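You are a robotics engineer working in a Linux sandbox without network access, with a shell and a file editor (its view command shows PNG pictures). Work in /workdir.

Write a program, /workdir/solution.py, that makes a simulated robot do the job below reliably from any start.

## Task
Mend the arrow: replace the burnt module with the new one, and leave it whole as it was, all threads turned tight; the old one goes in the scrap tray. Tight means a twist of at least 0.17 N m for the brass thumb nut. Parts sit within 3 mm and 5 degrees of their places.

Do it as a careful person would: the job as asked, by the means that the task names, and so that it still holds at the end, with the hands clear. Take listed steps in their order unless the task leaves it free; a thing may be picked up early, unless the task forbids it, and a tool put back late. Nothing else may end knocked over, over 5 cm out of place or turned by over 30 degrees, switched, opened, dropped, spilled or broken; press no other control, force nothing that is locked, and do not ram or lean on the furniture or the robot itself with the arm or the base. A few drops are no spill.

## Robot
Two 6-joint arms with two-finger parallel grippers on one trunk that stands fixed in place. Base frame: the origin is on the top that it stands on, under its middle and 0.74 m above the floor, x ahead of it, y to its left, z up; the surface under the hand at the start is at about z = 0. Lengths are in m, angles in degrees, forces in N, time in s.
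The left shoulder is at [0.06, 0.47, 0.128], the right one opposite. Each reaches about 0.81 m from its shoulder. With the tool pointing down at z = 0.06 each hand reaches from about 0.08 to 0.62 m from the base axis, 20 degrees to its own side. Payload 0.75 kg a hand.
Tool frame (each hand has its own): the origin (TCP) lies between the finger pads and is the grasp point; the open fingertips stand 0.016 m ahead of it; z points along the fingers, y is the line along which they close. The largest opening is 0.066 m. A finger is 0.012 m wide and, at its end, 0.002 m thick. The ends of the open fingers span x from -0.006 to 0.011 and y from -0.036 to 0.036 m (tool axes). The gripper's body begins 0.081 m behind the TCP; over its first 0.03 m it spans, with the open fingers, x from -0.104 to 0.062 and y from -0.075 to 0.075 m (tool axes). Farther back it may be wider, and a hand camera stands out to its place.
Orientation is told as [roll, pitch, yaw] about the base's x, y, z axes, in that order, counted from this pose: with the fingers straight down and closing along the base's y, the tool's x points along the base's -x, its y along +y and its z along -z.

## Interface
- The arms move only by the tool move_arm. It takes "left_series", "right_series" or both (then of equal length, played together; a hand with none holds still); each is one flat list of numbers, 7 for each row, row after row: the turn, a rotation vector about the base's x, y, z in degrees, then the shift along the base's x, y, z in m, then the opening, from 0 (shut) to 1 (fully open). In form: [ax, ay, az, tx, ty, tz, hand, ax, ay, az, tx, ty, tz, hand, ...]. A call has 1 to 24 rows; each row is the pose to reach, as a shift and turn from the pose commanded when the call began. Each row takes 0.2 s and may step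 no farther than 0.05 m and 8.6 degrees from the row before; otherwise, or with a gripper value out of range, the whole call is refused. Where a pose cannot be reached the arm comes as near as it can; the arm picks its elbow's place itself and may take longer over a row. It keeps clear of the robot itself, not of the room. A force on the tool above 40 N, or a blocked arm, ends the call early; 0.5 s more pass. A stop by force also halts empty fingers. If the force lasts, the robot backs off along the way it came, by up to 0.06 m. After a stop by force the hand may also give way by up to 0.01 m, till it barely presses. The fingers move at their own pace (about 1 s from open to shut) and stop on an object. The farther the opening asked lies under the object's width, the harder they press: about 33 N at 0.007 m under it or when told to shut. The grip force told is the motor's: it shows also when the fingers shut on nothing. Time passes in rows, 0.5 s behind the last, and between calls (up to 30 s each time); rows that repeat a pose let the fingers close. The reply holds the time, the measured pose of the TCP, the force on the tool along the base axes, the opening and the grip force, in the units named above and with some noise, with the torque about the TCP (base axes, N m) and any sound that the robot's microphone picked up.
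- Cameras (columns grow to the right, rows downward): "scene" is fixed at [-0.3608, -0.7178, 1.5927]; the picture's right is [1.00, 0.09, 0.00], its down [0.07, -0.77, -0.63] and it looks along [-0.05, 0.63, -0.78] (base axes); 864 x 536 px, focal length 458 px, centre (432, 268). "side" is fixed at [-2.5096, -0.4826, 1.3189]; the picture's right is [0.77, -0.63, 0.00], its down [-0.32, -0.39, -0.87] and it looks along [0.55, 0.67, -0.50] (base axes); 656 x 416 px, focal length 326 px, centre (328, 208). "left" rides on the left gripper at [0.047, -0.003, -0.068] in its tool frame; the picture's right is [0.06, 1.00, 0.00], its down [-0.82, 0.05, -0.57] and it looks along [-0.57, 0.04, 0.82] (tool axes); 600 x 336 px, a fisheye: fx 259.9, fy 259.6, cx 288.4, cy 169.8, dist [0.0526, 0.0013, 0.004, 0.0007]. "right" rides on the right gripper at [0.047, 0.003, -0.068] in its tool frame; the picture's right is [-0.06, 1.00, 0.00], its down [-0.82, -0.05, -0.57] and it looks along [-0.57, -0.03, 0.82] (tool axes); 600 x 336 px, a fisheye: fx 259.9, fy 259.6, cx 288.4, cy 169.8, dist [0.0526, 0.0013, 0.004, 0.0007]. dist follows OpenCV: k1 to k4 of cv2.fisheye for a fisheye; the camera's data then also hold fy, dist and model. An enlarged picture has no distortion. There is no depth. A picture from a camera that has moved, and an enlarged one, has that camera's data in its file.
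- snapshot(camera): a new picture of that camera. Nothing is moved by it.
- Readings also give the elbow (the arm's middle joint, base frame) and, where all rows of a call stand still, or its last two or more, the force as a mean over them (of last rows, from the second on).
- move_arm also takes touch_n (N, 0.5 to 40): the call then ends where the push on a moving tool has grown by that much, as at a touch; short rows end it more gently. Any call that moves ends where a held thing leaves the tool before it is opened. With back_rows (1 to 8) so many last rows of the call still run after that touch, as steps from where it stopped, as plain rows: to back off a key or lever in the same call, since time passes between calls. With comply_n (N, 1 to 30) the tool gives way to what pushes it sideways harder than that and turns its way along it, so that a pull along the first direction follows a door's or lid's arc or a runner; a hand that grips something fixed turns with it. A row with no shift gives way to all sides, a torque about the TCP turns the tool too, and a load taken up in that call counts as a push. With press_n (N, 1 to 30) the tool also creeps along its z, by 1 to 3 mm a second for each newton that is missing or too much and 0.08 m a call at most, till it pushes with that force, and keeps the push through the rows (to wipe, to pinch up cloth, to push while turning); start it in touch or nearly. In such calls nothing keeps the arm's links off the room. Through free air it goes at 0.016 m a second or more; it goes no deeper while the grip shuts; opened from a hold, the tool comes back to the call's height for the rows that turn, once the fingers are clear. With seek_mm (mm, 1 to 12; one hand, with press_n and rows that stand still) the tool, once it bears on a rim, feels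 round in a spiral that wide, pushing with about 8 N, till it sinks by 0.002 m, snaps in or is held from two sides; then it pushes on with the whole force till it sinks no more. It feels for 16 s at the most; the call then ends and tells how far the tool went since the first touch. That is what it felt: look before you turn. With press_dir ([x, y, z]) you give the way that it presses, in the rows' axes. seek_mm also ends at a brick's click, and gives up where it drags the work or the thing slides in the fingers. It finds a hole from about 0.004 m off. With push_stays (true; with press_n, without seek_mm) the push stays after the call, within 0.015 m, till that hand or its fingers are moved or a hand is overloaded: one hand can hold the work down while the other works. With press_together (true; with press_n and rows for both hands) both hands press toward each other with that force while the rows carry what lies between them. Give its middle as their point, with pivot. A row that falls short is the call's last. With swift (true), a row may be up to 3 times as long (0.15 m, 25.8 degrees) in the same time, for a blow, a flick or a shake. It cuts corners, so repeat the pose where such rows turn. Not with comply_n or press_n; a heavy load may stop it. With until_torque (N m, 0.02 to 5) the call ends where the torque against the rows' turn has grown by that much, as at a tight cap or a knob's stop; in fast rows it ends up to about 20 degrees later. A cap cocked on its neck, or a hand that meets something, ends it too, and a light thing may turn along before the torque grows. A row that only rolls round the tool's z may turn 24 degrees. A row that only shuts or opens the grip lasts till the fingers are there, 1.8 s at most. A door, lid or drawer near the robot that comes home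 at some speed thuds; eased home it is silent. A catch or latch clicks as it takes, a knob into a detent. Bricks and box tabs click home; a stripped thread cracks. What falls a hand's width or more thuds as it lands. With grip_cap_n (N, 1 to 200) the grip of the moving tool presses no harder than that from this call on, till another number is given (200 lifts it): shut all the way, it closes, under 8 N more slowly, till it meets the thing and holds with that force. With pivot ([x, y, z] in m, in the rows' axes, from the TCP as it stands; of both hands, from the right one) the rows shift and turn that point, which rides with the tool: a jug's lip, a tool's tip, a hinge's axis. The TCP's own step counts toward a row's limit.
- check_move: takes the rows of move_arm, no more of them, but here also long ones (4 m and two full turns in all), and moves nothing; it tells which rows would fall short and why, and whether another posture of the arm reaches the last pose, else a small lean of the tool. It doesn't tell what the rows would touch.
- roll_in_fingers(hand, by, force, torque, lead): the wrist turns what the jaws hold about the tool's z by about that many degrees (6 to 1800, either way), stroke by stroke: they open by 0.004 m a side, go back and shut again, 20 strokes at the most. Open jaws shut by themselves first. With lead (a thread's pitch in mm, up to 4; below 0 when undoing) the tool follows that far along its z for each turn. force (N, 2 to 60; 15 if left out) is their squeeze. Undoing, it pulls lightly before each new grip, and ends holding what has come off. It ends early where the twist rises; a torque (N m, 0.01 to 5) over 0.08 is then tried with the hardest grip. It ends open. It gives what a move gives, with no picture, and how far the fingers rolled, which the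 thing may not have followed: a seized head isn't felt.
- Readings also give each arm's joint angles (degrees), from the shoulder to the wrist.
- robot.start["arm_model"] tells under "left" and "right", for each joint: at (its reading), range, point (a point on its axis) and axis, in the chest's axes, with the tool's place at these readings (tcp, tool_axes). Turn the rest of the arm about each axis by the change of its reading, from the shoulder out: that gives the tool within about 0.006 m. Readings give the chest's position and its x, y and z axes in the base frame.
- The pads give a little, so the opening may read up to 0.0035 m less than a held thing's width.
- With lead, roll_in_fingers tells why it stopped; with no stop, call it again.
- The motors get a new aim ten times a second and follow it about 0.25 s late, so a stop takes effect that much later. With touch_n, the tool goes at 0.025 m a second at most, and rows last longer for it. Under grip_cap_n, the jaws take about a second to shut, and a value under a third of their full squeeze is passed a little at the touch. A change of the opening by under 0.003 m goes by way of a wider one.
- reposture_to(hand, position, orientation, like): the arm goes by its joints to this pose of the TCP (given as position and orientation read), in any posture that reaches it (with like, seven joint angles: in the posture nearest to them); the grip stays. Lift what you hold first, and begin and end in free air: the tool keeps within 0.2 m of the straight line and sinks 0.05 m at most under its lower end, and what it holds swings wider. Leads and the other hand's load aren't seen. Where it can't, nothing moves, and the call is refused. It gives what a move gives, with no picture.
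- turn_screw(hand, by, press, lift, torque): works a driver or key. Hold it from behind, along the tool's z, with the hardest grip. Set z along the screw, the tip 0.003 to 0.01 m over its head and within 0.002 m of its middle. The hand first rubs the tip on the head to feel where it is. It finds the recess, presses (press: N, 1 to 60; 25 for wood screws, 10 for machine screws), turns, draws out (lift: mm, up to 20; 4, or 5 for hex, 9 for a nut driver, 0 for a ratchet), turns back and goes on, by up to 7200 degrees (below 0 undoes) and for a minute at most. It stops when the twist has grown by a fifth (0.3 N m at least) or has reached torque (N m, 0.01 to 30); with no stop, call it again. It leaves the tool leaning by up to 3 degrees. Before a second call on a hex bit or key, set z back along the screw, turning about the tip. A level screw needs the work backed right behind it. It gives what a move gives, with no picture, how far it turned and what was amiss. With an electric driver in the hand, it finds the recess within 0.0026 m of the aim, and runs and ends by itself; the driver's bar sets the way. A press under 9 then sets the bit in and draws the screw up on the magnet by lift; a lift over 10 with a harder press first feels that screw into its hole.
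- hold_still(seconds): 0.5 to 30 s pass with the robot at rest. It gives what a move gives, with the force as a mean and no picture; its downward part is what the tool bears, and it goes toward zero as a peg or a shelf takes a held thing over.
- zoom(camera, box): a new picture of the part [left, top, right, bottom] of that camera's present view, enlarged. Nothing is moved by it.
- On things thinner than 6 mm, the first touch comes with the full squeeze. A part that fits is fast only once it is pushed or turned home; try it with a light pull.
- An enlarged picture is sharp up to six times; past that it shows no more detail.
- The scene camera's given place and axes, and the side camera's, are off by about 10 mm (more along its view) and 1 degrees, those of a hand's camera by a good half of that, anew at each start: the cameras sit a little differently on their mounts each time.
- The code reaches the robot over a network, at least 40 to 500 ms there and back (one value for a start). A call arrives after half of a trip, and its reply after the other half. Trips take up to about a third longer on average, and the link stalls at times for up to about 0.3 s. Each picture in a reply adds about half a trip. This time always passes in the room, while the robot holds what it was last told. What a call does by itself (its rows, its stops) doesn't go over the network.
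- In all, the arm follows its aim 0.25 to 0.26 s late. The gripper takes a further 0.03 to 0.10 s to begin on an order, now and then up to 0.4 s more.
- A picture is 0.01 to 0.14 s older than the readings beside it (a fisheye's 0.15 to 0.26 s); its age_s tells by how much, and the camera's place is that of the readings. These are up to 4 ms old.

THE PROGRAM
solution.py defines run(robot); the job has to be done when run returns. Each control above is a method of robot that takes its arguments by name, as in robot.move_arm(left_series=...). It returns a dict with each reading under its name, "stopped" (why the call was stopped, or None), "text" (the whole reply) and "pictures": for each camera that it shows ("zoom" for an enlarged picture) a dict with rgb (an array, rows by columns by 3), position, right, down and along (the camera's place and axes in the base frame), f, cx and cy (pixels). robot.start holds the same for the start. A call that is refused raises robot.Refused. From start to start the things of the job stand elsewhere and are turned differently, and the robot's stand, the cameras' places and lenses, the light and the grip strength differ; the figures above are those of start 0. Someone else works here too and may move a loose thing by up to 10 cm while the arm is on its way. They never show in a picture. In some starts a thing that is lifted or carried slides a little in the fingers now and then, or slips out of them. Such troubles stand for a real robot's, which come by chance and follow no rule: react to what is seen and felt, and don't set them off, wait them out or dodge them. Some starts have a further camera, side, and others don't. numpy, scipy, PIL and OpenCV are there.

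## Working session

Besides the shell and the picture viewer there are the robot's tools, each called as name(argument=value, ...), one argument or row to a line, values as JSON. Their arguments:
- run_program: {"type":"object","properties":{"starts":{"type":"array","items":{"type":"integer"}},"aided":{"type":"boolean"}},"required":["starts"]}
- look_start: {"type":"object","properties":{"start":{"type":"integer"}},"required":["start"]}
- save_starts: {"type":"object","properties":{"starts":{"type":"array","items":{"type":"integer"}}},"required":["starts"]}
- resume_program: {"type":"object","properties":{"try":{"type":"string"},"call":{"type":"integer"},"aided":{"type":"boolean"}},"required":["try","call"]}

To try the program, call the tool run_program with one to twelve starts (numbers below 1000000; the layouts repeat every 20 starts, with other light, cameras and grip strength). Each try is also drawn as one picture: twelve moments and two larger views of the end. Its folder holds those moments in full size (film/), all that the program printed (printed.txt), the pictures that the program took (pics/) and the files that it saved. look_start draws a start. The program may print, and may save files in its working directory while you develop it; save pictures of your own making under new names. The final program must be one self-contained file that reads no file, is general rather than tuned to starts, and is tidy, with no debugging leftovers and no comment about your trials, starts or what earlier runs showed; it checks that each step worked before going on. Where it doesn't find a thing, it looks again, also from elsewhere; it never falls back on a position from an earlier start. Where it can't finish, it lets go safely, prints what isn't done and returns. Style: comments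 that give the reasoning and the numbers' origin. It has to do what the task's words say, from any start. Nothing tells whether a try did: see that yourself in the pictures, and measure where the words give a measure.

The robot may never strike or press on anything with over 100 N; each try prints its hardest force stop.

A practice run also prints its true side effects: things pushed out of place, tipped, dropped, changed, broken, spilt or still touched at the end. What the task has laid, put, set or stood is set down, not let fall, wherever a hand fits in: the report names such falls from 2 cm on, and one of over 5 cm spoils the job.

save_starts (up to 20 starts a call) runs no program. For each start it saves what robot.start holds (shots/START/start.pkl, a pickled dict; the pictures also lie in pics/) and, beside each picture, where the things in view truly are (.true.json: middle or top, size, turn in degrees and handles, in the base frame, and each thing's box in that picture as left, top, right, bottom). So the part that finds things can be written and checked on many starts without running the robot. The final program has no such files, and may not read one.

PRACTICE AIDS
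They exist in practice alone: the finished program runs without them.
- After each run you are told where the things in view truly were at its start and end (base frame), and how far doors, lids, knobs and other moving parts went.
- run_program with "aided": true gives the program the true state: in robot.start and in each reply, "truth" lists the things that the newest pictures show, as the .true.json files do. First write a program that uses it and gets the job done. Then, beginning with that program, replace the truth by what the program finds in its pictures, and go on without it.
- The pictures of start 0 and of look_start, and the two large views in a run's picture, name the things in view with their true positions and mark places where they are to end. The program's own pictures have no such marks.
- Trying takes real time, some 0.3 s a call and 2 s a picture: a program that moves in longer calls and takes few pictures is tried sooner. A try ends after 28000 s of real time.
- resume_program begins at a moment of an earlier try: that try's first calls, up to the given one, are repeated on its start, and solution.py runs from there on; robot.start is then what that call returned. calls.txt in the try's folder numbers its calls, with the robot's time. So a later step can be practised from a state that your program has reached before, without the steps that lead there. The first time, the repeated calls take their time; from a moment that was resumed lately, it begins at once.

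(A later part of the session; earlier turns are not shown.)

```bash
cd /workdir/dev; sed -n 262,284p f_steps.py; cat e_job.py
```

```text
        ends = np.flatnonzero(np.diff(np.r_[0, free, 0])).reshape(-1, 2)
        if not len(ends) or np.diff(ends).max() < 6:
            raise Trouble('the hand has no room to turn the nut')
        first, last = ends[np.diff(ends).argmax()]
        ccw = self.left.axes[5] @ self.left.home[:3, 2] < 0
        return (angles[first], angles[last - 1])[::1 if ccw else -1]

    def regrip_nut(self, angle):
        """Open, turn back to that angle, centre on the stud and grip. Returns the nut's height over its seat."""
        arm, nut = self.left, self.nut
        if arm.load:
            arm.let_go()
        arm.anchor()
        if (clear := (arm.pose @ TIPS)[2, 3] - (self.board.pose @ Board.NUT)[2, 3]) < 3.5 * MM:
            arm.rise(6 * MM - clear, 2 * MM)        # fingertips that brush the hood would drag the sign along
        arm.roll(angle - arm.q[5])
        arm.ease()
        off = self.off_seat(arm.look(), nut, nut.seat, amounts(0.5, 0.5, 1.5, 0.5, 0.5, 0.1))
        if off is None:
            nut.seat = None
            raise Moved('the thumb nut does not show on the stud')
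        nut.seat = shift(z=off[2]) @ nut.seat
        self.record(self.board, self.board.pose)


# ---------------------------------------------------------------- room to move

# The gripper as boxes, measured in the side camera's pictures: from and to along the tool's x,
# a finger's thickness or half the body's width, from and to behind the fingertips.
FINGER_BOXES = [(-3, 9, 6, 0, 12), (-10, 12, 12, 12, 25), (-17, 17, 18, 25, 45), (-26, 26, 25, 45, 85)]
BODY_BOXES = [(-20, 20, 75, 85, 112), (-32, 28, 35, 85, 140), (-40, 40, 40, 140, 230),      # rail, motor, wrist
              (25, 64, 12, 78, 102), (-116, -30, 24, 103, 145)]                             # two cameras
MAST = np.array([(0.05, 0.052), (0.06, 0.042), (0.10, 0.042), (0.11, 0.024)])       # its radius by height
SWEEP = grid([0.27], np.arange(0.36, -0.3, -0.13), [0.0])      # a picture from 0.2 m covers a strip 0.14 m wide
# Ways to sight the board that differ in all joints: the place along it, the hand's height, and its lean
# and its turn against the board in degrees. Where it lies close to a shoulder, the hand has to lean away from that.
SIGHTS = [(0.02, 0.16, 10, 90), (0.075, 0.11, 0, -90), (-0.02, 0.11, 25, 45), (0.06, 0.1, 30, 135),
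          (0.01, 0.13, 15, 0), (0.0, 0.15, 20, -45), (0.06, 0.12, 10, 90), (0.03, 0.14, 25, -135)]
SIGHTS += [(x, height + 0.02, -lean / 2, turn + 90) for x, height, lean, turn in SIGHTS]
AMPLE = 22 * MM     # room enough for a hand: twice what a move can stray
CRUISE = 0.06       # the tool's height on its way: fingers and load pass over all loose things, yet stay low


def gripper_boxes(pose, opening):
    boxes = [(x0, x1, way * (opening / MM + thick) / 2, thick, near, far)
             for x0, x1, thick, near, far in FINGER_BOXES for way in (1, -1)]
    boxes += [(x0, x1, 0, 2 * half, near, far) for x0, x1, half, near, far in BODY_BOXES]
    return [(pose @ TIPS @ shift((x0 + x1) / 2, y, -far), np.array([x1 - x0, width, far - near]))
            for x0, x1, y, width, near, far in np.array(boxes) * MM]


def box_points(pose, size):
    """Points all over a box's surface, at most 12 mm apart."""
    points = grid(*[np.linspace(-1, 1, int(length / (12 * MM)) + 2) for length in size])
    return apply(pose, (points[abs(points).max(1) > 0.999] + [0, 0, 1]) * size / 2)


@lru_cache
def gripper_points(opening_mm):
    return np.vstack([box_points(*box) for box in gripper_boxes(np.eye(4), opening_mm * MM)])


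def distance(points, boxes):
    """How far each point is from the nearest of the boxes; below zero inside one."""
    least = np.full(len(points), np.inf)
    for pose, size in boxes:
        beyond = abs(apply(inverse(pose @ shift(z=size[2] / 2)), points)) - size / 2
        least = np.minimum(least, np.linalg.norm(np.maximum(beyond, 0), axis=1) + np.minimum(beyond.max(1), 0))
    return least


class Bench:
    """What is known of the bench, and the ways of looking at it and of moving over it."""

    def __init__(self, robot):
        self.robot, self.sounds = robot, []
        self.left, self.right = self.arms = Arm(robot, 'left', self.sounds), Arm(robot, 'right', self.sounds)
        self.left.other, self.right.other = self.right, self.left
        self.nut, self.hood, self.burnt = Nut(Board.NUT), Hood(Board.HOOD), BurntModule(Board.SOCKET)
        self.board, self.tray, self.new = Board(self.hood), Tray(), NewModule()
        self.parts = [self.nut, self.hood, self.burnt, self.new]
        self.bare = np.zeros(MAP.shape[:2], bool)       # where the bare bench has been seen
        # The leaflet leans back by 1 in 2 behind all the job's things; along MAP_Y, its foot is at least this far out.
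        self.back = np.full(len(MAP_Y), 0.36)

    def boxes(self, but=None, hand=None):
        """All that is known to stand on the bench, but for one thing, and with a hand if one is named."""
        things = [self.board, self.tray] + self.parts
        boxes = [box for thing in things if thing.pose is not None and thing is not but for box in thing.boxes()]
        return boxes + (gripper_boxes(hand.pose, hand.opening) if hand else [])

    def from_shoulders(self, points):
        return np.minimum(*(np.linalg.norm(points[..., :2] - arm.shoulder[:2], axis=-1) for arm in self.arms))

    def room(self, pose, opening, boxes, load=None, gain=1):
        """The least distance of a hand at that pose, and of its load (a box in the tool's frame), from bench,
        robot, leaflet and boxes. At the fingertips, which have to come near, a distance counts `gain` times."""
        points = gripper_points(round(opening / MM))
        if load:
            points = np.vstack([points, box_points(*load)])
        world = apply(pose, points)
        x, y, z = world.T
        mast, leaflet = np.hypot(x, y) - np.interp(z, *MAST.T), 0.9 * (np.interp(y, MAP_Y, self.back) + z / 2 - x)
        free = np.min([z, mast, leaflet, self.from_shoulders(world) - 0.06, distance(world, boxes)], axis=0)
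        return (free * (1 + (gain - 1) * ramp(points[:, 2], -0.03, 0.008))).min()

    def comfort(self, arm, pose, opening, boxes):
        """How well an arm can take a pose, as a length: its room, up to AMPLE, cut down near the end of
        its reach, near the stretched wrist and near the ends of the wrist's turns. Below zero it cannot."""
        q = arm.posture(pose)
        if q is None:
            return -1.0
        elbow, twist, pitch, roll = abs(q[2:]) / DEG
        spare = min(elbow - 22, 153 - elbow, 110 - twist, 2 * (pitch - 8), 2 * (170 - roll))
        return min(AMPLE, spare * MM, self.room(pose, opening, boxes, gain=6))

    # ------------------------------------------------------------ moving

    def routes(self, arm, goal):
        """Ways to a goal as lists of stops, the low and direct ones first."""
        def raised(pose, height):
            return shift(z=max(0.0, height - pose[2, 3])) @ pose

        start = arm.pose
        for height in (CRUISE, 0.075, 0.09, 0.12, 0.16):
            yield [raised(start, height), raised(goal, height), goal]
        spots = grid([0.2, 0.26, 0.32], np.arange(-0.32, 0.33, 0.08), [0.09, 0.16])
        detour = np.linalg.norm(spots - start[:3, 3], axis=1) + np.linalg.norm(spots - goal[:3, 3], axis=1)
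        for spot in spots[np.argsort(detour)]:      # the hand turns at a spot on the way
            yield [raised(start, spot[2] - 0.02), frame(start[:3, :3], spot), frame(goal[:3, :3], spot),
                   raised(goal, spot[2] - 0.02), goal]
            yield [raised(start, spot[2] - 0.02), frame(goal[:3, :3], spot), raised(goal, spot[2] - 0.02), goal]

    def travel(self, arm, goal, opening=None):
        """Take a hand to a pose by a way that keeps it clear of everything."""
        boxes, load = self.boxes(arm.load, arm.other), arm.load and (arm.held, arm.load.size)
        widest = max(arm.opening, opening or 0)
        ends = [(pose, self.room(pose, widest, boxes, load) - 3 * MM) for pose in (arm.pose, goal)]
        wanted = (12 if arm.calibrated else 30) * MM      # free moves stray by up to 8 mm
        best, best_path = -8 * MM, None
        for stops in self.routes(arm, goal):
            path, spare = [arm.q], 0.0
            try:
                for last, stop in zip([arm.pose] + stops, stops):
                    if apart(last, stop) > 1e-6:        # a pause at each stop, or the lag would cut the corner
                        leg = arm.line(path[-1], stop, 0.012 if load or apart(last, stop) < 0.06 else 0.03)
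                        path += leg + leg[-1:] * 2
            except Unreached:
                continue
            for pose in (arm.pose_at(q) for a, b in zip(path, path[1:]) if a is not b for q in ((a + b) / 2, b)):
                needed = min(wanted, *(room + 0.3 * apart(pose, end) for end, room in ends))
                spare = min(spare, self.room(pose, widest, boxes, load) - needed)
                if spare <= best:
                    break
            if spare > best:
                best, best_path = spare, path
            if best == 0:
                break
        if best_path is None:
            raise Unreached(f'the {arm.side} hand has no clear way to {goal[:3, 3].round(3).tolist()}')
        if opening is not None:
            arm.grip = min(1.0, opening / FULL_OPENING)
        arm.follow(best_path[1:] or best_path, wait=1)

    def withdraw(self, arm):
        """Take a hand out of the way, to a place ahead of its shoulder."""
        rest = shift(0.26, 0.95 * arm.shoulder[1], 0.22) @ DOWN
        if apart(arm.pose, rest) > 0.04:
            self.travel(arm, rest, FULL_OPENING)

    def viewpoint(self, arm, point, height, yaws=None, leans=(0, 20, 35, 45)):
        """Put a hand's camera over a point, leaning no more than its reach demands. Tells if it could."""
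        heading = np.arctan2(*(arm.shoulder - point)[1::-1])
        if yaws is None:
            yaws = yaw_of(arm.pose @ DOWN) + np.array([0, 30, -30, 60, -60, 90, -90, 135, -135, 180]) * DEG
        self.withdraw(arm.other)
        poses = (leaning(point, heading, lean * DEG, yaw) @ shift(z=-height) for lean, yaw in product(leans, yaws))
        boxes = self.boxes(arm.load, arm.other)
        for pose in islice((pose for pose in poses if self.comfort(arm, pose, FULL_OPENING, boxes) > 15 * MM), 3):
            try:
                self.travel(arm, pose, None if arm.load else FULL_OPENING)
                return True
            except Unreached:
                arm.anchor()
        return False

    def look_from_above(self, point, height, arms, yaws=None):
        """A picture of a point from whichever of the arms is nearer, or None if none gets there."""
        for arm in sorted(arms, key=lambda arm: norm(point - arm.shoulder) - 0.12 * (arm is self.left)):
            if self.viewpoint(arm, point, height, yaws):
                view = arm.look()
                if arm.calibrated and not arm.load:
                    maps, seen = from_above(view, 0.0)
                    pale = (maps[LIGHT] > 0.45) & (maps[BLUE] < 0.15) & (maps[YELLOW] < 0.12) & (maps[RED] < 0.1)
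                    seen &= np.linalg.norm(MAP - view.pose[:2, 3], axis=2) < view.pose[2, 3]
                    self.bare = np.where(seen, pale, self.bare)
                return view
        return None

    def recover(self):
        """After a mishap: stop pushing, let go of what is still fast on the sign, and rise clear."""
        for arm in self.arms:
            arm.ease()
            if arm.grip == 0 and (arm.load is None or arm.load.seat is not None):
                arm.set_grip(arm.opening + SPREAD)
            if arm.pose[2, 3] < 0.075:
                arm.rise(30 * MM, 4 * MM)
            arm.anchor()
        for part in self.parts:
            if part.seat is None and part.pose is not None and all(arm.load is not part for arm in self.arms):
                part.pose = self.laid_flat(part, part.pose)

    def persist(self, action, tries):
        """Call an action, with the number of the attempt, until it gets through without trouble."""
        for attempt in range(tries):
            try:
                if attempt:
                    self.recover()
                return action(attempt)
            except Trouble as trouble:
                if attempt == tries - 1:
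                    raise
                print(f'Trying again: {trouble}.')

    # ------------------------------------------------------------ seeing

    def record(self, thing, pose):
        """Note where a thing is, and what follows from that for the parts on it and for the leaflet."""
        thing.pose = pose
        if thing is self.board:
            for part in self.parts:
                if part.seat is not None:
                    part.pose = pose @ part.seat
        # What was laid out has room behind it. A part that has rolled may touch the leaflet,
        # which stands up to 7 degrees askew.
        far = box_points(pose, thing.size)[:, 0].max()
        laid_out = thing in (self.board, self.tray) or thing is self.new and self.nut.seat is not None
        self.back = np.maximum(self.back, far + 10 * MM if laid_out else far - 0.13 * abs(MAP_Y - pose[1, 3]))

    def laid_flat(self, thing, pose):
        """The nearest pose in which a thing lies flat on what is under it."""
        middle, floor = apply(pose, [0, 0, thing.size[2] / 2]), 0.0
        for other, height in ((self.board, Board.size[2]), (self.tray, Tray.FLOOR), (self.hood, Hood.size[2])):
            if thing in self.parts and other is not thing and other.under(middle):
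                floor = max(floor, other.pose[2, 3] + height)
        up = abs(pose[2, :3]).argmax()
        axis = np.cross(pose[:3, up] * np.sign(pose[2, up]), [0, 0, 1])
        level = spin(*axis * np.arcsin(norm(axis)) / (norm(axis) + 1e-9)) @ frame(pose[:3, :3])
        return shift(*middle[:2], floor + thing.size[up] / 2) @ level @ shift(z=-thing.size[2] / 2)

    def in_tray(self, pose):
        x, y, z = apply(inverse(self.tray.pose) @ pose, [0, 0, Module.size[2] / 2])
        return abs(x) < Tray.size[0] / 2 - 10 * MM and abs(y) < Tray.size[1] / 2 - 10 * MM and z < 30 * MM

    def fit(self, view, thing, guess, pivot, freedom):
        """Fit a thing's model to a picture, and judge the fit as `likely` and as `sure`."""
        if thing is self.burnt:
            dark = any(other.under(apply(guess, [0, 0, thing.size[2] / 2])) for other in (self.board, self.tray))
            thing.look = thing.IN_TRAY if self.in_tray(guess) else thing.ON_DARK if dark else thing.ON_BENCH
        hiders = [(part.pose, part.size) for part in self.parts if part is not thing and part.pose is not None]
        hiders = [box for box in hiders if distance(guess[None, :3, 3], [box])[0] > -3 * MM]    # not what encloses it
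        hiders += gripper_boxes(view.arm.other.pose, view.arm.other.opening)
        fit = locate([(view, thing.model)], guess, pivot, freedom, hiders)
        if thing is self.board and 0.3 < fit.share < 0.9:   # a shadow can pass for the plate's edge, but is not blue
            tinted = locate([(view, partial(thing.model, by_colour=True))], guess, pivot, freedom, hiders)
            fit = tinted if tinted.share > fit.share + 0.05 else fit
        # A thing that is where it was expected needs less proof than one that is found anew.
        fit.likely, fit.sure = fit.share > 0.6 and fit.count > 20, fit.share > 0.7 and fit.count > thing.least
        if thing is self.burnt:
            if thing.look is thing.ON_BENCH:        # there it stands out clearly, and so do other dark things
                fit.sure = fit.sure and fit.share > 0.78
            elif norm(gap(fit.pose, self.board.pose @ Board.SOCKET)[:3]) < 15 * MM and fit.pose[2, 2] > 0.75:
                # The socket's shadows look like soot and blur the outline, so there the contacts decide.
                fit.likely = fit.sure = fit.share > 0.3 and self.board.socket_covered(view)
        return fit

    def measure(self, view, thing, guess, astray):
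        """Fit a thing within some mm of a guess: lying flat or, failing that, propped up on something."""
        middle, turn = shift(z=thing.size[2] / 2), astray * MM / max(thing.size) * 2 / DEG
        pivot, level = shift(*(guess @ middle)[:3, 3]), amounts(astray, astray, 0.5, 0.2, 0.2, turn)
        fit = self.fit(view, thing, self.laid_flat(thing, guess), pivot, level)
        if thing not in self.parts or not 0.3 < fit.share < 0.85:
            return fit
        if isinstance(thing, Module):       # on its side it has nearly the same outline as on its face
            on_side = self.laid_flat(thing, fit.pose @ middle @ spin(y=np.pi / 2) @ inverse(middle))
            rolled = self.fit(view, thing, on_side, pivot, level)
            if rolled.share > max(0.8, fit.share + 0.1) and rolled.count > fit.count:
                return rolled
        if fit.share < 0.8 and distance(box_points(fit.pose, thing.size), self.boxes(thing)).min() < 6 * MM:
            propped = self.fit(view, thing, guess, pivot, amounts(astray, astray, 5, 14, 14, turn))
            if propped.share > max(0.8, fit.share + 0.15) and propped.count > fit.count:
                return propped
        return fit

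    def see(self, view, thing):
        """Measure a thing anew where it was; one on its seat goes by the board. Tells if it is there."""
        thing = thing if thing.seat is None else self.board
        fit = self.measure(view, thing, thing.pose, 3)
        if fit.share < 0.75:
            wider = self.measure(view, thing, thing.pose, 10)
            fit = wider if wider.sure and wider.share > fit.share + 0.1 else fit
        if fit.likely:
            self.record(thing, fit.pose)
        return fit.likely

    def see_load(self, view):
        """Measure how a hand holds its load, which can slide and swivel between the pads."""
        arm, doubt, view.doubt = view.arm, view.doubt, np.zeros(6)
        pads = arm.pose @ shift(z=8 * MM)
        fit = self.fit(view, arm.load, arm.load.pose, pads, amounts(1.5, 0.7, 1.5, 0.7, 2, 0.7))
        if fit.share < 0.85:
            slid = self.fit(view, arm.load, arm.load.pose, pads, amounts(6, 1, 6, 2, 12, 2))
            fit = slid if slid.share > fit.share + 0.05 and slid.count >= fit.count else fit
        view.doubt = doubt
        if fit.likely:
            arm.load.pose, arm.held = fit.pose, inverse(arm.pose) @ fit.pose
        return fit.likely

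    def candidates(self, view, thing):
        """Fits of a thing wherever the picture has its colours, the best first."""
        where = np.linalg.norm(MAP - view.pose[:2, 3], axis=2) < 1.3 * view.pose[2, 3]      # not at a grazing angle
        where &= (MAP[..., 0] > 0) & (MAP[..., 0] < self.back + 0.13)                       # not far up the leaflet
        where &= (np.linalg.norm(MAP, axis=2) > 0.06) & (self.from_shoulders(MAP) > 0.13)   # not the robot itself
        fits = []
        for rest in thing.rests:
            if not any(fit.sure and fit.share > 0.85 for fit in fits):
                fits += [self.measure(view, thing, guess, 5) for guess in thing.guesses(view, where, rest)]
        return sorted((fit for fit in fits if fit.share > 0.4), key=lambda fit: -fit.share ** 2 * fit.count)

    def find(self, thing, arms=None):
        """Look for a thing where it was last seen, then round about there, then all over the bench.
        What looks like it from afar is looked at from near by. Returns the picture that shows it."""
        # A place to look at is a point, the hand's height over it, and the hand's yaw in degrees (None for any).
        places, tried = [(point, 0.2, way * 90) for way in (1, -1) for point in SWEEP], []
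        near = 0.16 if thing is self.board else 0.11        # from this height it shows whole between the fingers
        if thing.pose is not None:
            at = thing.middle * [1, 1, 0]
            around = [(at + step, 0.15, None) for step in circle(0.08, 4)]
            places = [(at, near, None), (at, 0.2, 90), (at, 0.2, -90)] + around + places
        while places:
            point, height, yaw = places.pop(0)
            yaws = None if yaw is None else (yaw + np.array([0, 30, -30, 180, 90, -90])) * DEG
            view = self.look_from_above(point, height, arms or self.arms, yaws)
            if view is None:
                continue
            if thing.pose is not None and height == near and self.see(view, thing) and thing.faced(view):
                return view
            if thing.seat is not None:      # it goes where the board goes
                self.find(self.board, arms)
                places = [(thing.middle * [1, 1, 0], near, yaw) for yaw in (None, 0, 180)] * (not tried)
                tried.append(point)
                continue
            leads = []
            for fit in self.candidates(view, thing):
                middle = apply(fit.pose, [0, 0, thing.size[2] / 2]) * [1, 1, 0]
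                if fit.sure and (thing is self.board or height == near and norm(middle - point) < 0.05):
                    self.record(thing, fit.pose)
                    if thing.faced(view):
                        return view
                # Each likely spot gets up to three close looks, from different sides because of glare.
                earlier = sum(norm(middle - spot) < 0.03 for spot in tried)
                if earlier < 3 and all(norm(middle - lead[0]) > 0.03 for lead in leads):
                    tried.append(middle)
                    aside = yaw_of(view.arm.pose @ DOWN) / DEG + 120
                    leads.append((middle, near, aside if earlier or height == near else None))
            places = leads + places
        raise Trouble(f'the {thing.name} is nowhere to be seen')

    # ------------------------------------------------------------ calibration

    def calibrate(self, sightings):
        """Fit the joints' zero errors, and the board's place, to sightings of the board lying level."""
        board = self.laid_flat(self.board, self.board.pose)

        def misses(x):
            level, offsets, rows = board @ flat(*x[12:]), dict(zip(self.arms, (x[:6], x[6:12]))), []
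            for view, seen, sigma in sightings:
                camera = view.arm.kinematics(view.q + offsets[view.arm])[0] @ view.arm.mount
                rows.append(gap(inverse(level) @ camera @ seen, np.eye(4)) / sigma)
            # The wrist's joints are read some degrees wrong, the big joints less.
            return np.concatenate(rows + [x[:12] / np.tile([3, 3.6, 3.6, 9, 9, 9], 2) / DEG, x[12:] / [0.1, 0.1, 1]])

        x = least_squares(misses, np.r_[self.left.offset, self.right.offset, 0, 0, 0], loss='soft_l1', x_scale=0.01).x
        self.left.offset, self.right.offset = x[:6], x[6:12]
        self.record(self.board, board @ flat(*x[12:]))

    def mount_camera(self, arm):
        """Measure where a camera sits on its hand, from the fingers in its pictures."""
        start, told = self.robot.start, arm.mount
        pictures = [(View(start['pictures'][arm.side]), start[arm.side + '_opening'])]
        for point in sorted(SWEEP, key=lambda point: abs(point[1] - 0.4 * arm.shoulder[1]))[:3]:
            if self.viewpoint(arm, point, 0.2):
                pictures = [(arm.look(box), arm.opening) for box in (None, FINGER_ZOOM)] + pictures[-1:]
                arm.mount, fit = find_mount(pictures, told)
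                if fit.share > 0.6:
                    return
        raise Trouble(f'the {arm.side} camera does not show its fingers clearly')

    def calibrate_arm(self, arm, sightings):
        """Sight the board from four postures, which is enough to tell an arm's six zero errors apart."""
        self.mount_camera(arm)
        whites = []
        for x, height, lean, turn in SIGHTS:
            if self.board.pose is None:
                self.find(self.board, [arm])
            yaws = yaw_of(self.board.pose) + (turn + np.array([0, 180, 30, -30])) * DEG
            if not self.viewpoint(arm, apply(self.board.pose, [x, 0, 0]), height, yaws, (lean, -lean / 2, 35, 45)):
                continue
            view = arm.look()
            view.doubt = amounts(4, 4, 4, 1, 1, 1) if whites else view.doubt
            fit = self.measure(view, self.board, self.board.pose, 2)
            if not fit.sure:
                fit = next(iter(self.candidates(view, self.board)), fit)
                if fit.sure and norm(gap(fit.pose, self.board.pose)[:2]) > (0.015 if whites else 0.045):
                    raise Moved('the sign was moved')
            if fit.sure:
                sigma = np.hypot(np.sqrt(np.diag(fit.covariance)), amounts(0.5, 0.5, 0.5, 0.15, 0.15, 0.15))
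                sightings.append((view, inverse(view.pose) @ fit.pose, sigma))
                whites.append(view.white)
                self.calibrate(sightings)
            if len(whites) == 4:
                arm.white, arm.calibrated = np.median(whites, axis=0), True
                return
        raise Trouble(f'the {arm.side} camera does not show the sign clearly')

    def survey(self):
        """Measure both arms against the board, then find the tray, the new module and the bare bench."""
        def measure_arms(_):
            sightings, self.board.pose = [], None
            self.withdraw(self.right)
            for arm in self.arms:
                self.calibrate_arm(arm, sightings)

        def find_things(_):
            yaws = np.array([90, -90, 60, -60]) * DEG       # the picture's long side lies across the sweep
            views = [self.look_from_above(point, 0.2, self.arms, yaws) for point in SWEEP[::-1]]
            for thing in (self.tray, self.new):
                fits = [fit for view in views if view for fit in self.candidates(view, thing)[:1]]
                if fits:
                    thing.pose = max(fits, key=lambda fit: fit.share ** 4 * fit.count).pose
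                self.find(thing)

        self.persist(measure_arms, 4)
        self.persist(find_things, 3)
```

```bash
cd /workdir/dev; cat c_things.py
```

```text
# ---------------------------------------------------------------- the things

CELL = 2 * MM                               # of the maps of the bench
MAP_X = np.arange(-0.06, 0.62, CELL)        # all of the bench that the hands can work on
MAP_Y = np.arange(-0.50, 0.50, CELL)
MAP = grid(MAP_X, MAP_Y).reshape(len(MAP_X), len(MAP_Y), 2)


def from_above(view, height):
    """The picture's channels on a level plane, as maps over MAP_X and MAP_Y, and where it shows it."""
    pixels = view.pixels(grid(MAP_X, MAP_Y, [height])).reshape(len(MAP_X), len(MAP_Y), 2)
    return [cv2.remap(c, pixels.astype(np.float32), None, cv2.INTER_LINEAR) for c in view.channels], view.shows(pixels)


def oblong(width, length, x=0.0, y=0.0):
    return np.array([(-1, -1), (1, -1), (1, 1), (-1, 1)]) * [width / 2, length / 2] + [x, y]


def patch(size):
    """The pattern of a plain patch with other colours round it, as weighted polygons."""
    return [(oblong(*size[:2] + 30 * MM), -0.25), (oblong(*size[:2] + 6 * MM), 0), (oblong(*size[:2]), 1)]


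def matches(layers, yaws, count):
    """The best places and turns for a pattern. layers: pairs of a map and the polygons sought in it."""
    half = int(max(np.linalg.norm(corners, axis=1).max() for _, shapes in layers for corners, _ in shapes) / CELL) + 1
    best = np.full(layers[0][0].shape, -np.inf, np.float32)
    turn = np.zeros_like(best)
    for yaw in yaws:
        score = 0
        for values, shapes in layers:
            tile = np.zeros((2 * half + 1,) * 2, np.float32)
            for corners, weight in shapes:
                cells = apply(spin(z=yaw), np.pad(corners, ((0, 0), (0, 1))))[:, 1::-1] / CELL + half
                cv2.fillPoly(tile, [np.round(cells * 16).astype(np.int32)], float(weight), shift=4)
            score = score + cv2.filter2D(values, -1, tile / np.maximum(tile, 0).sum(), borderType=cv2.BORDER_CONSTANT)
        turn[score > best] = yaw
        best = np.maximum(best, score)
    found = []
    while len(found) < count and best.max() / len(layers) > 0.15:
        i, j = np.unravel_index(best.argmax(), best.shape)
        found.append(flat(MAP_X[i], MAP_Y[j], turn[i, j]))
        cv2.circle(best, (int(j), int(i)), half * 2 // 3, -np.inf, -1)
    return found


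def turned_over(size):
    return shift(z=size[2]) @ spin(y=np.pi)


class Thing:
    """A part of the job. Its frame has its origin in the middle of its underside. `pose` is where it
    was last seen, and `seat` its place on the board while it sits there. All sizes were measured
    by fitting these models to pictures from several sides."""

    rests = [np.eye(4)]                 # the ways in which it can lie
    yaws = np.arange(0, 180, 10) * DEG  # the turns in which its pattern is sought
    least = 28                          # so many points of its outline have to be seen
    round, squeeze = False, 200         # if it may be gripped from any side; the grip's limit in N

    def __init__(self, seat=None):
        self.seat, self.pose = seat, None

    @property
    def middle(self):
        return apply(self.pose, [0, 0, self.size[2] / 2])

    @property
    def upright(self):
        return self.pose[2, 2] > 0.75

    @property
    def top(self):
        """The way out of the face that is uppermost, in its own frame."""
        up = abs(self.pose[2, :3]).argmax()
        return np.eye(3)[up] * np.sign(self.pose[2, up])

    def under(self, point):
        return self.pose is not None and (abs(apply(inverse(self.pose), point)[:2]) < self.size[:2] / 2).all()

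    def boxes(self):
        return [(self.pose, self.size)]

    def grasps(self, leans):
        """Tool poses in its frame, each with the width that it grips and a cost (a length)."""
        up, across = abs(self.top).argmax(), [i for i in range(3) if not self.top[i]]
        # The fingertips end 9 mm under its top, and well under the middle of what is round. They sink by
        # up to 3 mm as they grip, and even then have to stay over the socket's frame, which is 5 mm high.
        depth = 5 * MM if self.round else min(self.size[up] - 9 * MM, 12 * MM)
        x = np.eye(3)[across[0]]
        base = frame(np.c_[x, np.cross(self.top, x), self.top], [0, 0, self.size[2] / 2] - self.top * self.size / 2)
        for lean, turn in product(leans, range(0, 360, 45 if self.round and up == 2 else 90)):
            width = self.size[across[turn % 180 == 0]]
            hand = spin(z=turn * DEG) @ spin(y=lean * DEG) @ DOWN
            pad, *corners = apply(hand, np.array([(0, 0, 9), (-3, 0, 16), (9, 0, 16)]) * MM)
            if width < 56 * MM:
                hand = base @ shift(-pad[0], -pad[1], depth - min(corner[2] for corner in corners)) @ hand
                yield hand, width, abs(lean) * 0.25 * MM + 0.2 * (width - min(self.size[across]))

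    def guesses(self, view, where, rest):
        """Its poses, lying that way, where its colours and shape show in the picture, within the map `where`."""
        size = abs(rest[:3, :3] @ self.size)
        maps, seen = from_above(view, 0.7 * max(size[2], 0.024))
        layers = [(tint * (seen & where), shapes) for tint, shapes in self.pattern(maps, size)]
        lying = shift(z=size[2] / 2) @ rest @ shift(z=-self.size[2] / 2)
        return [place @ lying for place in matches(layers, self.yaws, 2)]

    def shows_top(self, view, pose, cosine):
        """If, at that pose, its top would face the camera at least so squarely."""
        eye = apply(inverse(pose), view.pose[:3, 3]) - [0, 0, self.size[2]]
        return eye[2] > cosine * norm(eye)

    def faced(self, view):
        """Set the pose the right way round where the outline leaves that open. Tells if it could."""
        return True


class Board(Thing):
    """Its x runs from the arrow to the hood; the parts sit on it with the same axes."""

    name, size, yaws = 'sign', np.array([240, 132, 12]) * MM, np.arange(0, 360, 8) * DEG
    least = 55
    SOCKET, HOOD, NUT = shift(75 * MM, 15 * MM, 12 * MM), shift(75 * MM, 0, 12 * MM), shift(75 * MM, -25 * MM, 40 * MM)
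    # The arrow's strokes: 8.4 mm wide and 16 mm high, with a half-round top.
    STROKES = np.array([[(-68, 18.1), (12, 18.1)], [(-68, -18.1), (12, -18.1)],
                        [(-112.6, 0), (-64.1, 47)], [(-112.6, 0), (-64.1, -47)]]) * MM

    def __init__(self, hood):
        super().__init__()
        self.hood = hood

    def boxes(self):
        """The plate, the socket's frame, the stud and the strokes."""
        boxes = [(np.eye(4), self.size), (self.SOCKET, np.array([31, 53, 5]) * MM),
                 (shift(*self.NUT[:2, 3]), np.array([6, 6, 47]) * MM)]
        boxes += [(flat(*(a + b) / 2, np.arctan2(*(b - a)[::-1])), np.array([norm(b - a) + 6 * MM, 9 * MM, 28 * MM]))
                  for a, b in self.STROKES]
        return [(self.pose @ pose, size) for pose, size in boxes]

    def model(self, eye, by_colour=False):
        """The outlines of the arrow's strokes, of the socket's frame, and of the dark plate or of its bluish top."""
        up, socket, bars = np.array([0, 0, 1.0]), self.SOCKET[:3, 3], []
        for a, b in np.pad(self.STROKES, ((0, 0), (0, 0), (0, 1))):
            along = (b - a) / norm(b - a)
            section = [(np.cross(up, along) * 4.2 * np.cos(t) + up * z) * MM
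                       for t in np.linspace(0, np.pi, 9) for z in (12, 24.1 + 4.2 * np.sin(t))]
            bars.append(bar_outline(eye, a + along * 12 * MM, b - along * 5 * MM, section, (YELLOW, -1, 0.15), 3 * MM))
        for out in np.array([(1, 0, 0), (-1, 0, 0), (0, 1, 0), (0, -1, 0)]):
            inner, half = abs(out) @ [12.4, 23.4, 0], np.cross(up, out) * (abs(out) @ [21, 10, 0]) * MM
            section = [(out * (inner + x) + up * z) * MM for x, z in ((0, 0), (3.1, 0), (3.1, 5), (2, 5), (0, 3.5))]
            bars.append(bar_outline(eye, socket - half, socket + half, section, (LIGHT, -1, 0.15), 3 * MM))
        bars = np.vstack(bars)
        foot, top = (rounded(*self.size[:2], 12 * MM, z) for z in (0, self.size[2]))
        plate = (top, (BLUE, -1, 0.035)) if by_colour else (np.vstack([foot, top]), (LIGHT, 1, 0.13))
        rows = [outline(eye, *plate, 200), bars[bars[:, 2] > 14 * MM]]      # the bars' feet lie in shadow
        if self.hood.seat is not None and norm(eye - self.NUT[:3, 3]) < 0.15:
            # From near by, the plate may show two parallel sides and no more; the hood fixes the rest.
            rows.append(self.hood.model(eye - self.HOOD[:3, 3]) + np.pad(self.HOOD[:3, 3], (0, 9)))
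        return np.vstack(rows)

    def pattern(self, maps, size):
        strokes = [(np.array([a + side, b + side, b - side, a - side]), 1) for a, b in self.STROKES
                   for side in [(b - a)[::-1] * [-1, 1] / norm(b - a) * 6 * MM]]
        plate = oblong(*size[:2])
        return [(cv2.GaussianBlur(ramp(maps[YELLOW], 0.12, 0.3), (0, 0), 1.5), [(plate, -0.15)] + strokes),
                (ramp(maps[LIGHT], 0.9, 0.6) - 0.5, [(plate * 1.25, -1), (plate, 1)])]

    def socket_covered(self, view):
        """If something hides one of the two brass contacts on the socket's floor."""
        spots = apply(self.pose @ self.SOCKET, grid([0], [-14 * MM, 14 * MM], [0])[:, None] + circle(2 * MM, 8))
        return view.sample(YELLOW, view.pixels(spots)).max(1).min() < 0.12


class Tray(Thing):
    name, size, least, FLOOR = 'scrap tray', np.array([110, 90, 24]) * MM, 55, 4 * MM

    def boxes(self):
        """Its floor and its four walls."""
        boxes = [(self.pose, np.r_[self.size[:2], self.FLOOR])]
        for i, way in product((0, 1), (1, -1)):
            wall = np.where(np.arange(3) == i, 8 * MM, self.size)
            boxes.append((self.pose @ shift(*(self.size - wall) / 2 * way), wall))
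        return boxes

    def model(self, eye):
        corners = [rounded(*self.size[:2] - narrower * MM, 10 * MM, z * MM)
                   for narrower, z in ((5, 0), (0, 21.5), (0, 24))]
        return outline(eye, np.vstack(corners), (RED, -1, 0.1), 120)

    def pattern(self, maps, size):
        return [(ramp(maps[RED], 0.1, 0.2), patch(size))]


class Hood(Thing):
    name, size, yaws = 'hood', np.array([48, 92, 28]) * MM, np.arange(0, 360, 10) * DEG
    least, squeeze = 60, 20         # it is hollow, so it is gripped lightly

    def model(self, eye):
        """Its top: the rim, the hole for the stud and the six slits. The top is bluer than the bench
        and lighter than the board, so the rim is sought in both channels."""
        top = self.size[2]
        rim = rounded(*self.size[:2], 0.1 * MM, top, 2)
        rows = [outline(eye, rim, look, 50) for look in ((LIGHT, 0, 0.08), (BLUE, -1, 0.04))]
        rows.append(ring([0, -25 * MM, top], 4.2 * MM, (LIGHT, 1, 0.15), 16))
        for slit, way in product(range(6), (1, -1)):
            y = (3.35 + 6 * slit + way) * MM
            rows.append(edge([-12 * MM, y, top], [12 * MM, y, top], (0, way, 0), (LIGHT, 1, 0.15), 8 * MM))
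        return np.vstack(rows)

    def pattern(self, maps, size):
        slits = cv2.morphologyEx(maps[LIGHT], cv2.MORPH_BLACKHAT, np.ones((3, 3)))
        slitted = [(oblong(*size[:2] - 8 * MM), -0.5), (oblong(28 * MM, 32 * MM, 0, 18 * MM), 1)]
        return [(ramp(maps[BLUE], 0.02, 0.08) * ramp(maps[LIGHT], 0.45, 0.65), patch(size)),
                (ramp(slits, 0.05, 0.15), slitted)]


class Nut(Thing):
    name, size, rests = 'thumb nut', np.array([24.6, 24.6, 14]) * MM, [np.eye(4), spin(y=np.pi / 2)]
    round, PITCH, THREAD = True, 1 * MM, 6.2 * MM       # it comes off the stud after rising that far

    def model(self, eye):
        """Its outline and the rim of its near face. The far end mirrors what it lies on, so it counts less."""
        corners = [circle(r * MM, 32) + [0, 0, z * MM] for r, z in ((11.4, 0), (12.2, 0.8), (12.2, 13.2), (11.4, 14))]
        near = self.size[2] * (eye[2] > self.size[2] / 2)
        rows = outline(eye, np.vstack(corners), (YELLOW, -1, 0.1), 60)
        rows = rows[(abs(rows[:, 2] - near) < 10 * MM) | (np.arange(len(rows)) % 3 == 0)]
        return np.vstack([rows, ring([0, 0, near], 11.55 * MM, (LIGHT, 0, 0.04), 36)])

    def pattern(self, maps, size):
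        return [(ramp(maps[YELLOW], 0.1, 0.2) * ramp(maps[RED], 0.0, 0.05), patch(size))]

    def faced(self, view):
        """It is a cap nut: only its underside has a hole, which is a third as light as the brass
        round it. Where no face shows, or glare hides the hole, the pose stays as it is."""
        over, spots = turned_over(self.size), grid(*[np.linspace(-2, 2, 9) * MM] * 2, [self.size[2]])
        for pose in (self.pose, self.pose @ over):
            inner, outer = (view.pixels(apply(pose, spots[:, None] + circle(radius * MM, 12))) for radius in (1.8, 5))
            if self.shows_top(view, pose, 0.6) and view.shows(outer).all():
                hole, brass = view.sample(LIGHT, inner), view.sample(LIGHT, outer)
                if np.percentile(hole / np.maximum(brass, 0.05), 80, axis=1).min() < 0.5:
                    self.pose = pose @ over
                elif np.percentile(brass, 10) < 0.8:
                    self.pose = pose
        return True


class Module(Thing):
    size, rests = np.array([24, 46, 19]) * MM, [np.eye(4), spin(y=np.pi / 2), spin(x=np.pi / 2)]

    @property
    def corners(self):
        width, length, height = self.size
        return np.vstack([rounded(width - 2 * inset, length - 2 * inset, 1.4 * MM - inset, z, 3)
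                          for inset, rise in np.array([(1.4, 0), (0.4, 0.4), (0, 1.4)]) * MM
                          for z in (rise, height - rise)])


class BurntModule(Module):
    name = 'burnt module'
    least = 42          # a shadow beside the hood has half of its outline
    # It has no colour of its own, so the look of its outline depends on what is behind it.
    ON_BENCH, ON_DARK, IN_TRAY = (LIGHT, 1, 0.06), (SOOT, -1, 0.15), (RED, 1, 0.06)
    look = ON_DARK

    def model(self, eye):
        return outline(eye, self.corners, self.look)

    def pattern(self, maps, size):
        return [(maps[SOOT], patch(size))]


class NewModule(Module):
    name = 'new module'
    # "12 V" over "2 A", as strokes on its top (mm). The print reads upright from the module's -y end.
    PRINT = [[(-9.2, 7.7), (-7.3, 8.7), (-7.3, 2.9), (-9.3, 2.9), (-5.3, 2.9)], [(3.3, 8.8), (6.2, 2.7), (9, 8.8)],
             [(-4, 7.5), (-2.2, 8.6), (-0.5, 7.2), (-4, 2.9), (0, 2.9)], [(1, -7.5), (3.6, -1.3), (6.2, -7.5)],
             [(-6.6, -2.6), (-4.8, -1.5), (-3.1, -2.9), (-6.6, -7.2), (-2.6, -7.2)], [(2, -5.4), (5.2, -5.4)]]

    def model(self, eye):
        """Its outline. A side seen at a grazing angle is dull, so there the rim of the near face stands in."""
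        corners, middle = self.corners, [0, 0, self.size[2] / 2]
        axis = (abs(eye - middle) - self.size / 2).argmax()
        near = corners[(eye - middle)[axis] * (corners - middle)[:, axis] > 0]
        rim, whole = (outline(eye, points, (BLUE, -1, 0.06)) for points in (near, corners))
        a, b = ((rows[:, :3] - eye) / np.linalg.norm(rows[:, :3] - eye, axis=1, keepdims=True) for rows in (rim, whole))
        close = a @ b.T > np.cos(0.03)
        return np.vstack([rim[close.any(1)], whole[~close.any(0)]])

    def pattern(self, maps, size):
        return [(ramp(maps[BLUE], 0.15, 0.3), patch(size))]

    def faced(self, view):
        """The print on its top tells which way round it is."""
        scale, reach = 3 / MM, np.array([11.5, 11.5]) * MM
        ink = np.zeros((np.round(2 * reach * scale) + 1).astype(int), np.float32)
        for stroke in self.PRINT:
            cells = np.round((np.array(stroke)[:, ::-1] * MM + reach) * scale).astype(np.int32)
            cv2.polylines(ink, [cells], False, 1.0, 3)
        ink = cv2.GaussianBlur(ink, (0, 0), 1.2)[3:-3, 3:-3]
        points = grid(*[np.linspace(-r, r, n + 6) for r, n in zip(reach, ink.shape)], [self.size[2]])
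        over = turned_over(self.size)
        for pose in (self.pose, self.pose @ over):
            pixels = view.pixels(apply(pose, points))
            if not self.shows_top(view, pose, 0.4) or view.shows(pixels).mean() < 0.8:
                continue
            blue = view.sample(BLUE, pixels).reshape(np.add(ink.shape, 6))
            pale = cv2.morphologyEx(blue, cv2.MORPH_BLACKHAT, np.ones((13, 13)))
            scores = [cv2.matchTemplate(pale, ink[::way, ::way].copy(), cv2.TM_CCOEFF_NORMED).max() for way in (1, -1)]
            if max(scores) > 0.45 and abs(scores[0] - scores[1]) > 0.12:
                self.pose = pose @ spin(z=np.pi * np.argmax(scores))
                return True
            if np.percentile(blue, 5) > 0.15 and np.percentile(pale, 95) < 0.04:        # plain blue, and no glare
                self.pose = pose @ over
                return True
        return abs(self.pose[2, 2]) < 0.5       # on its side, it is tipped over and looked at again anyway
```

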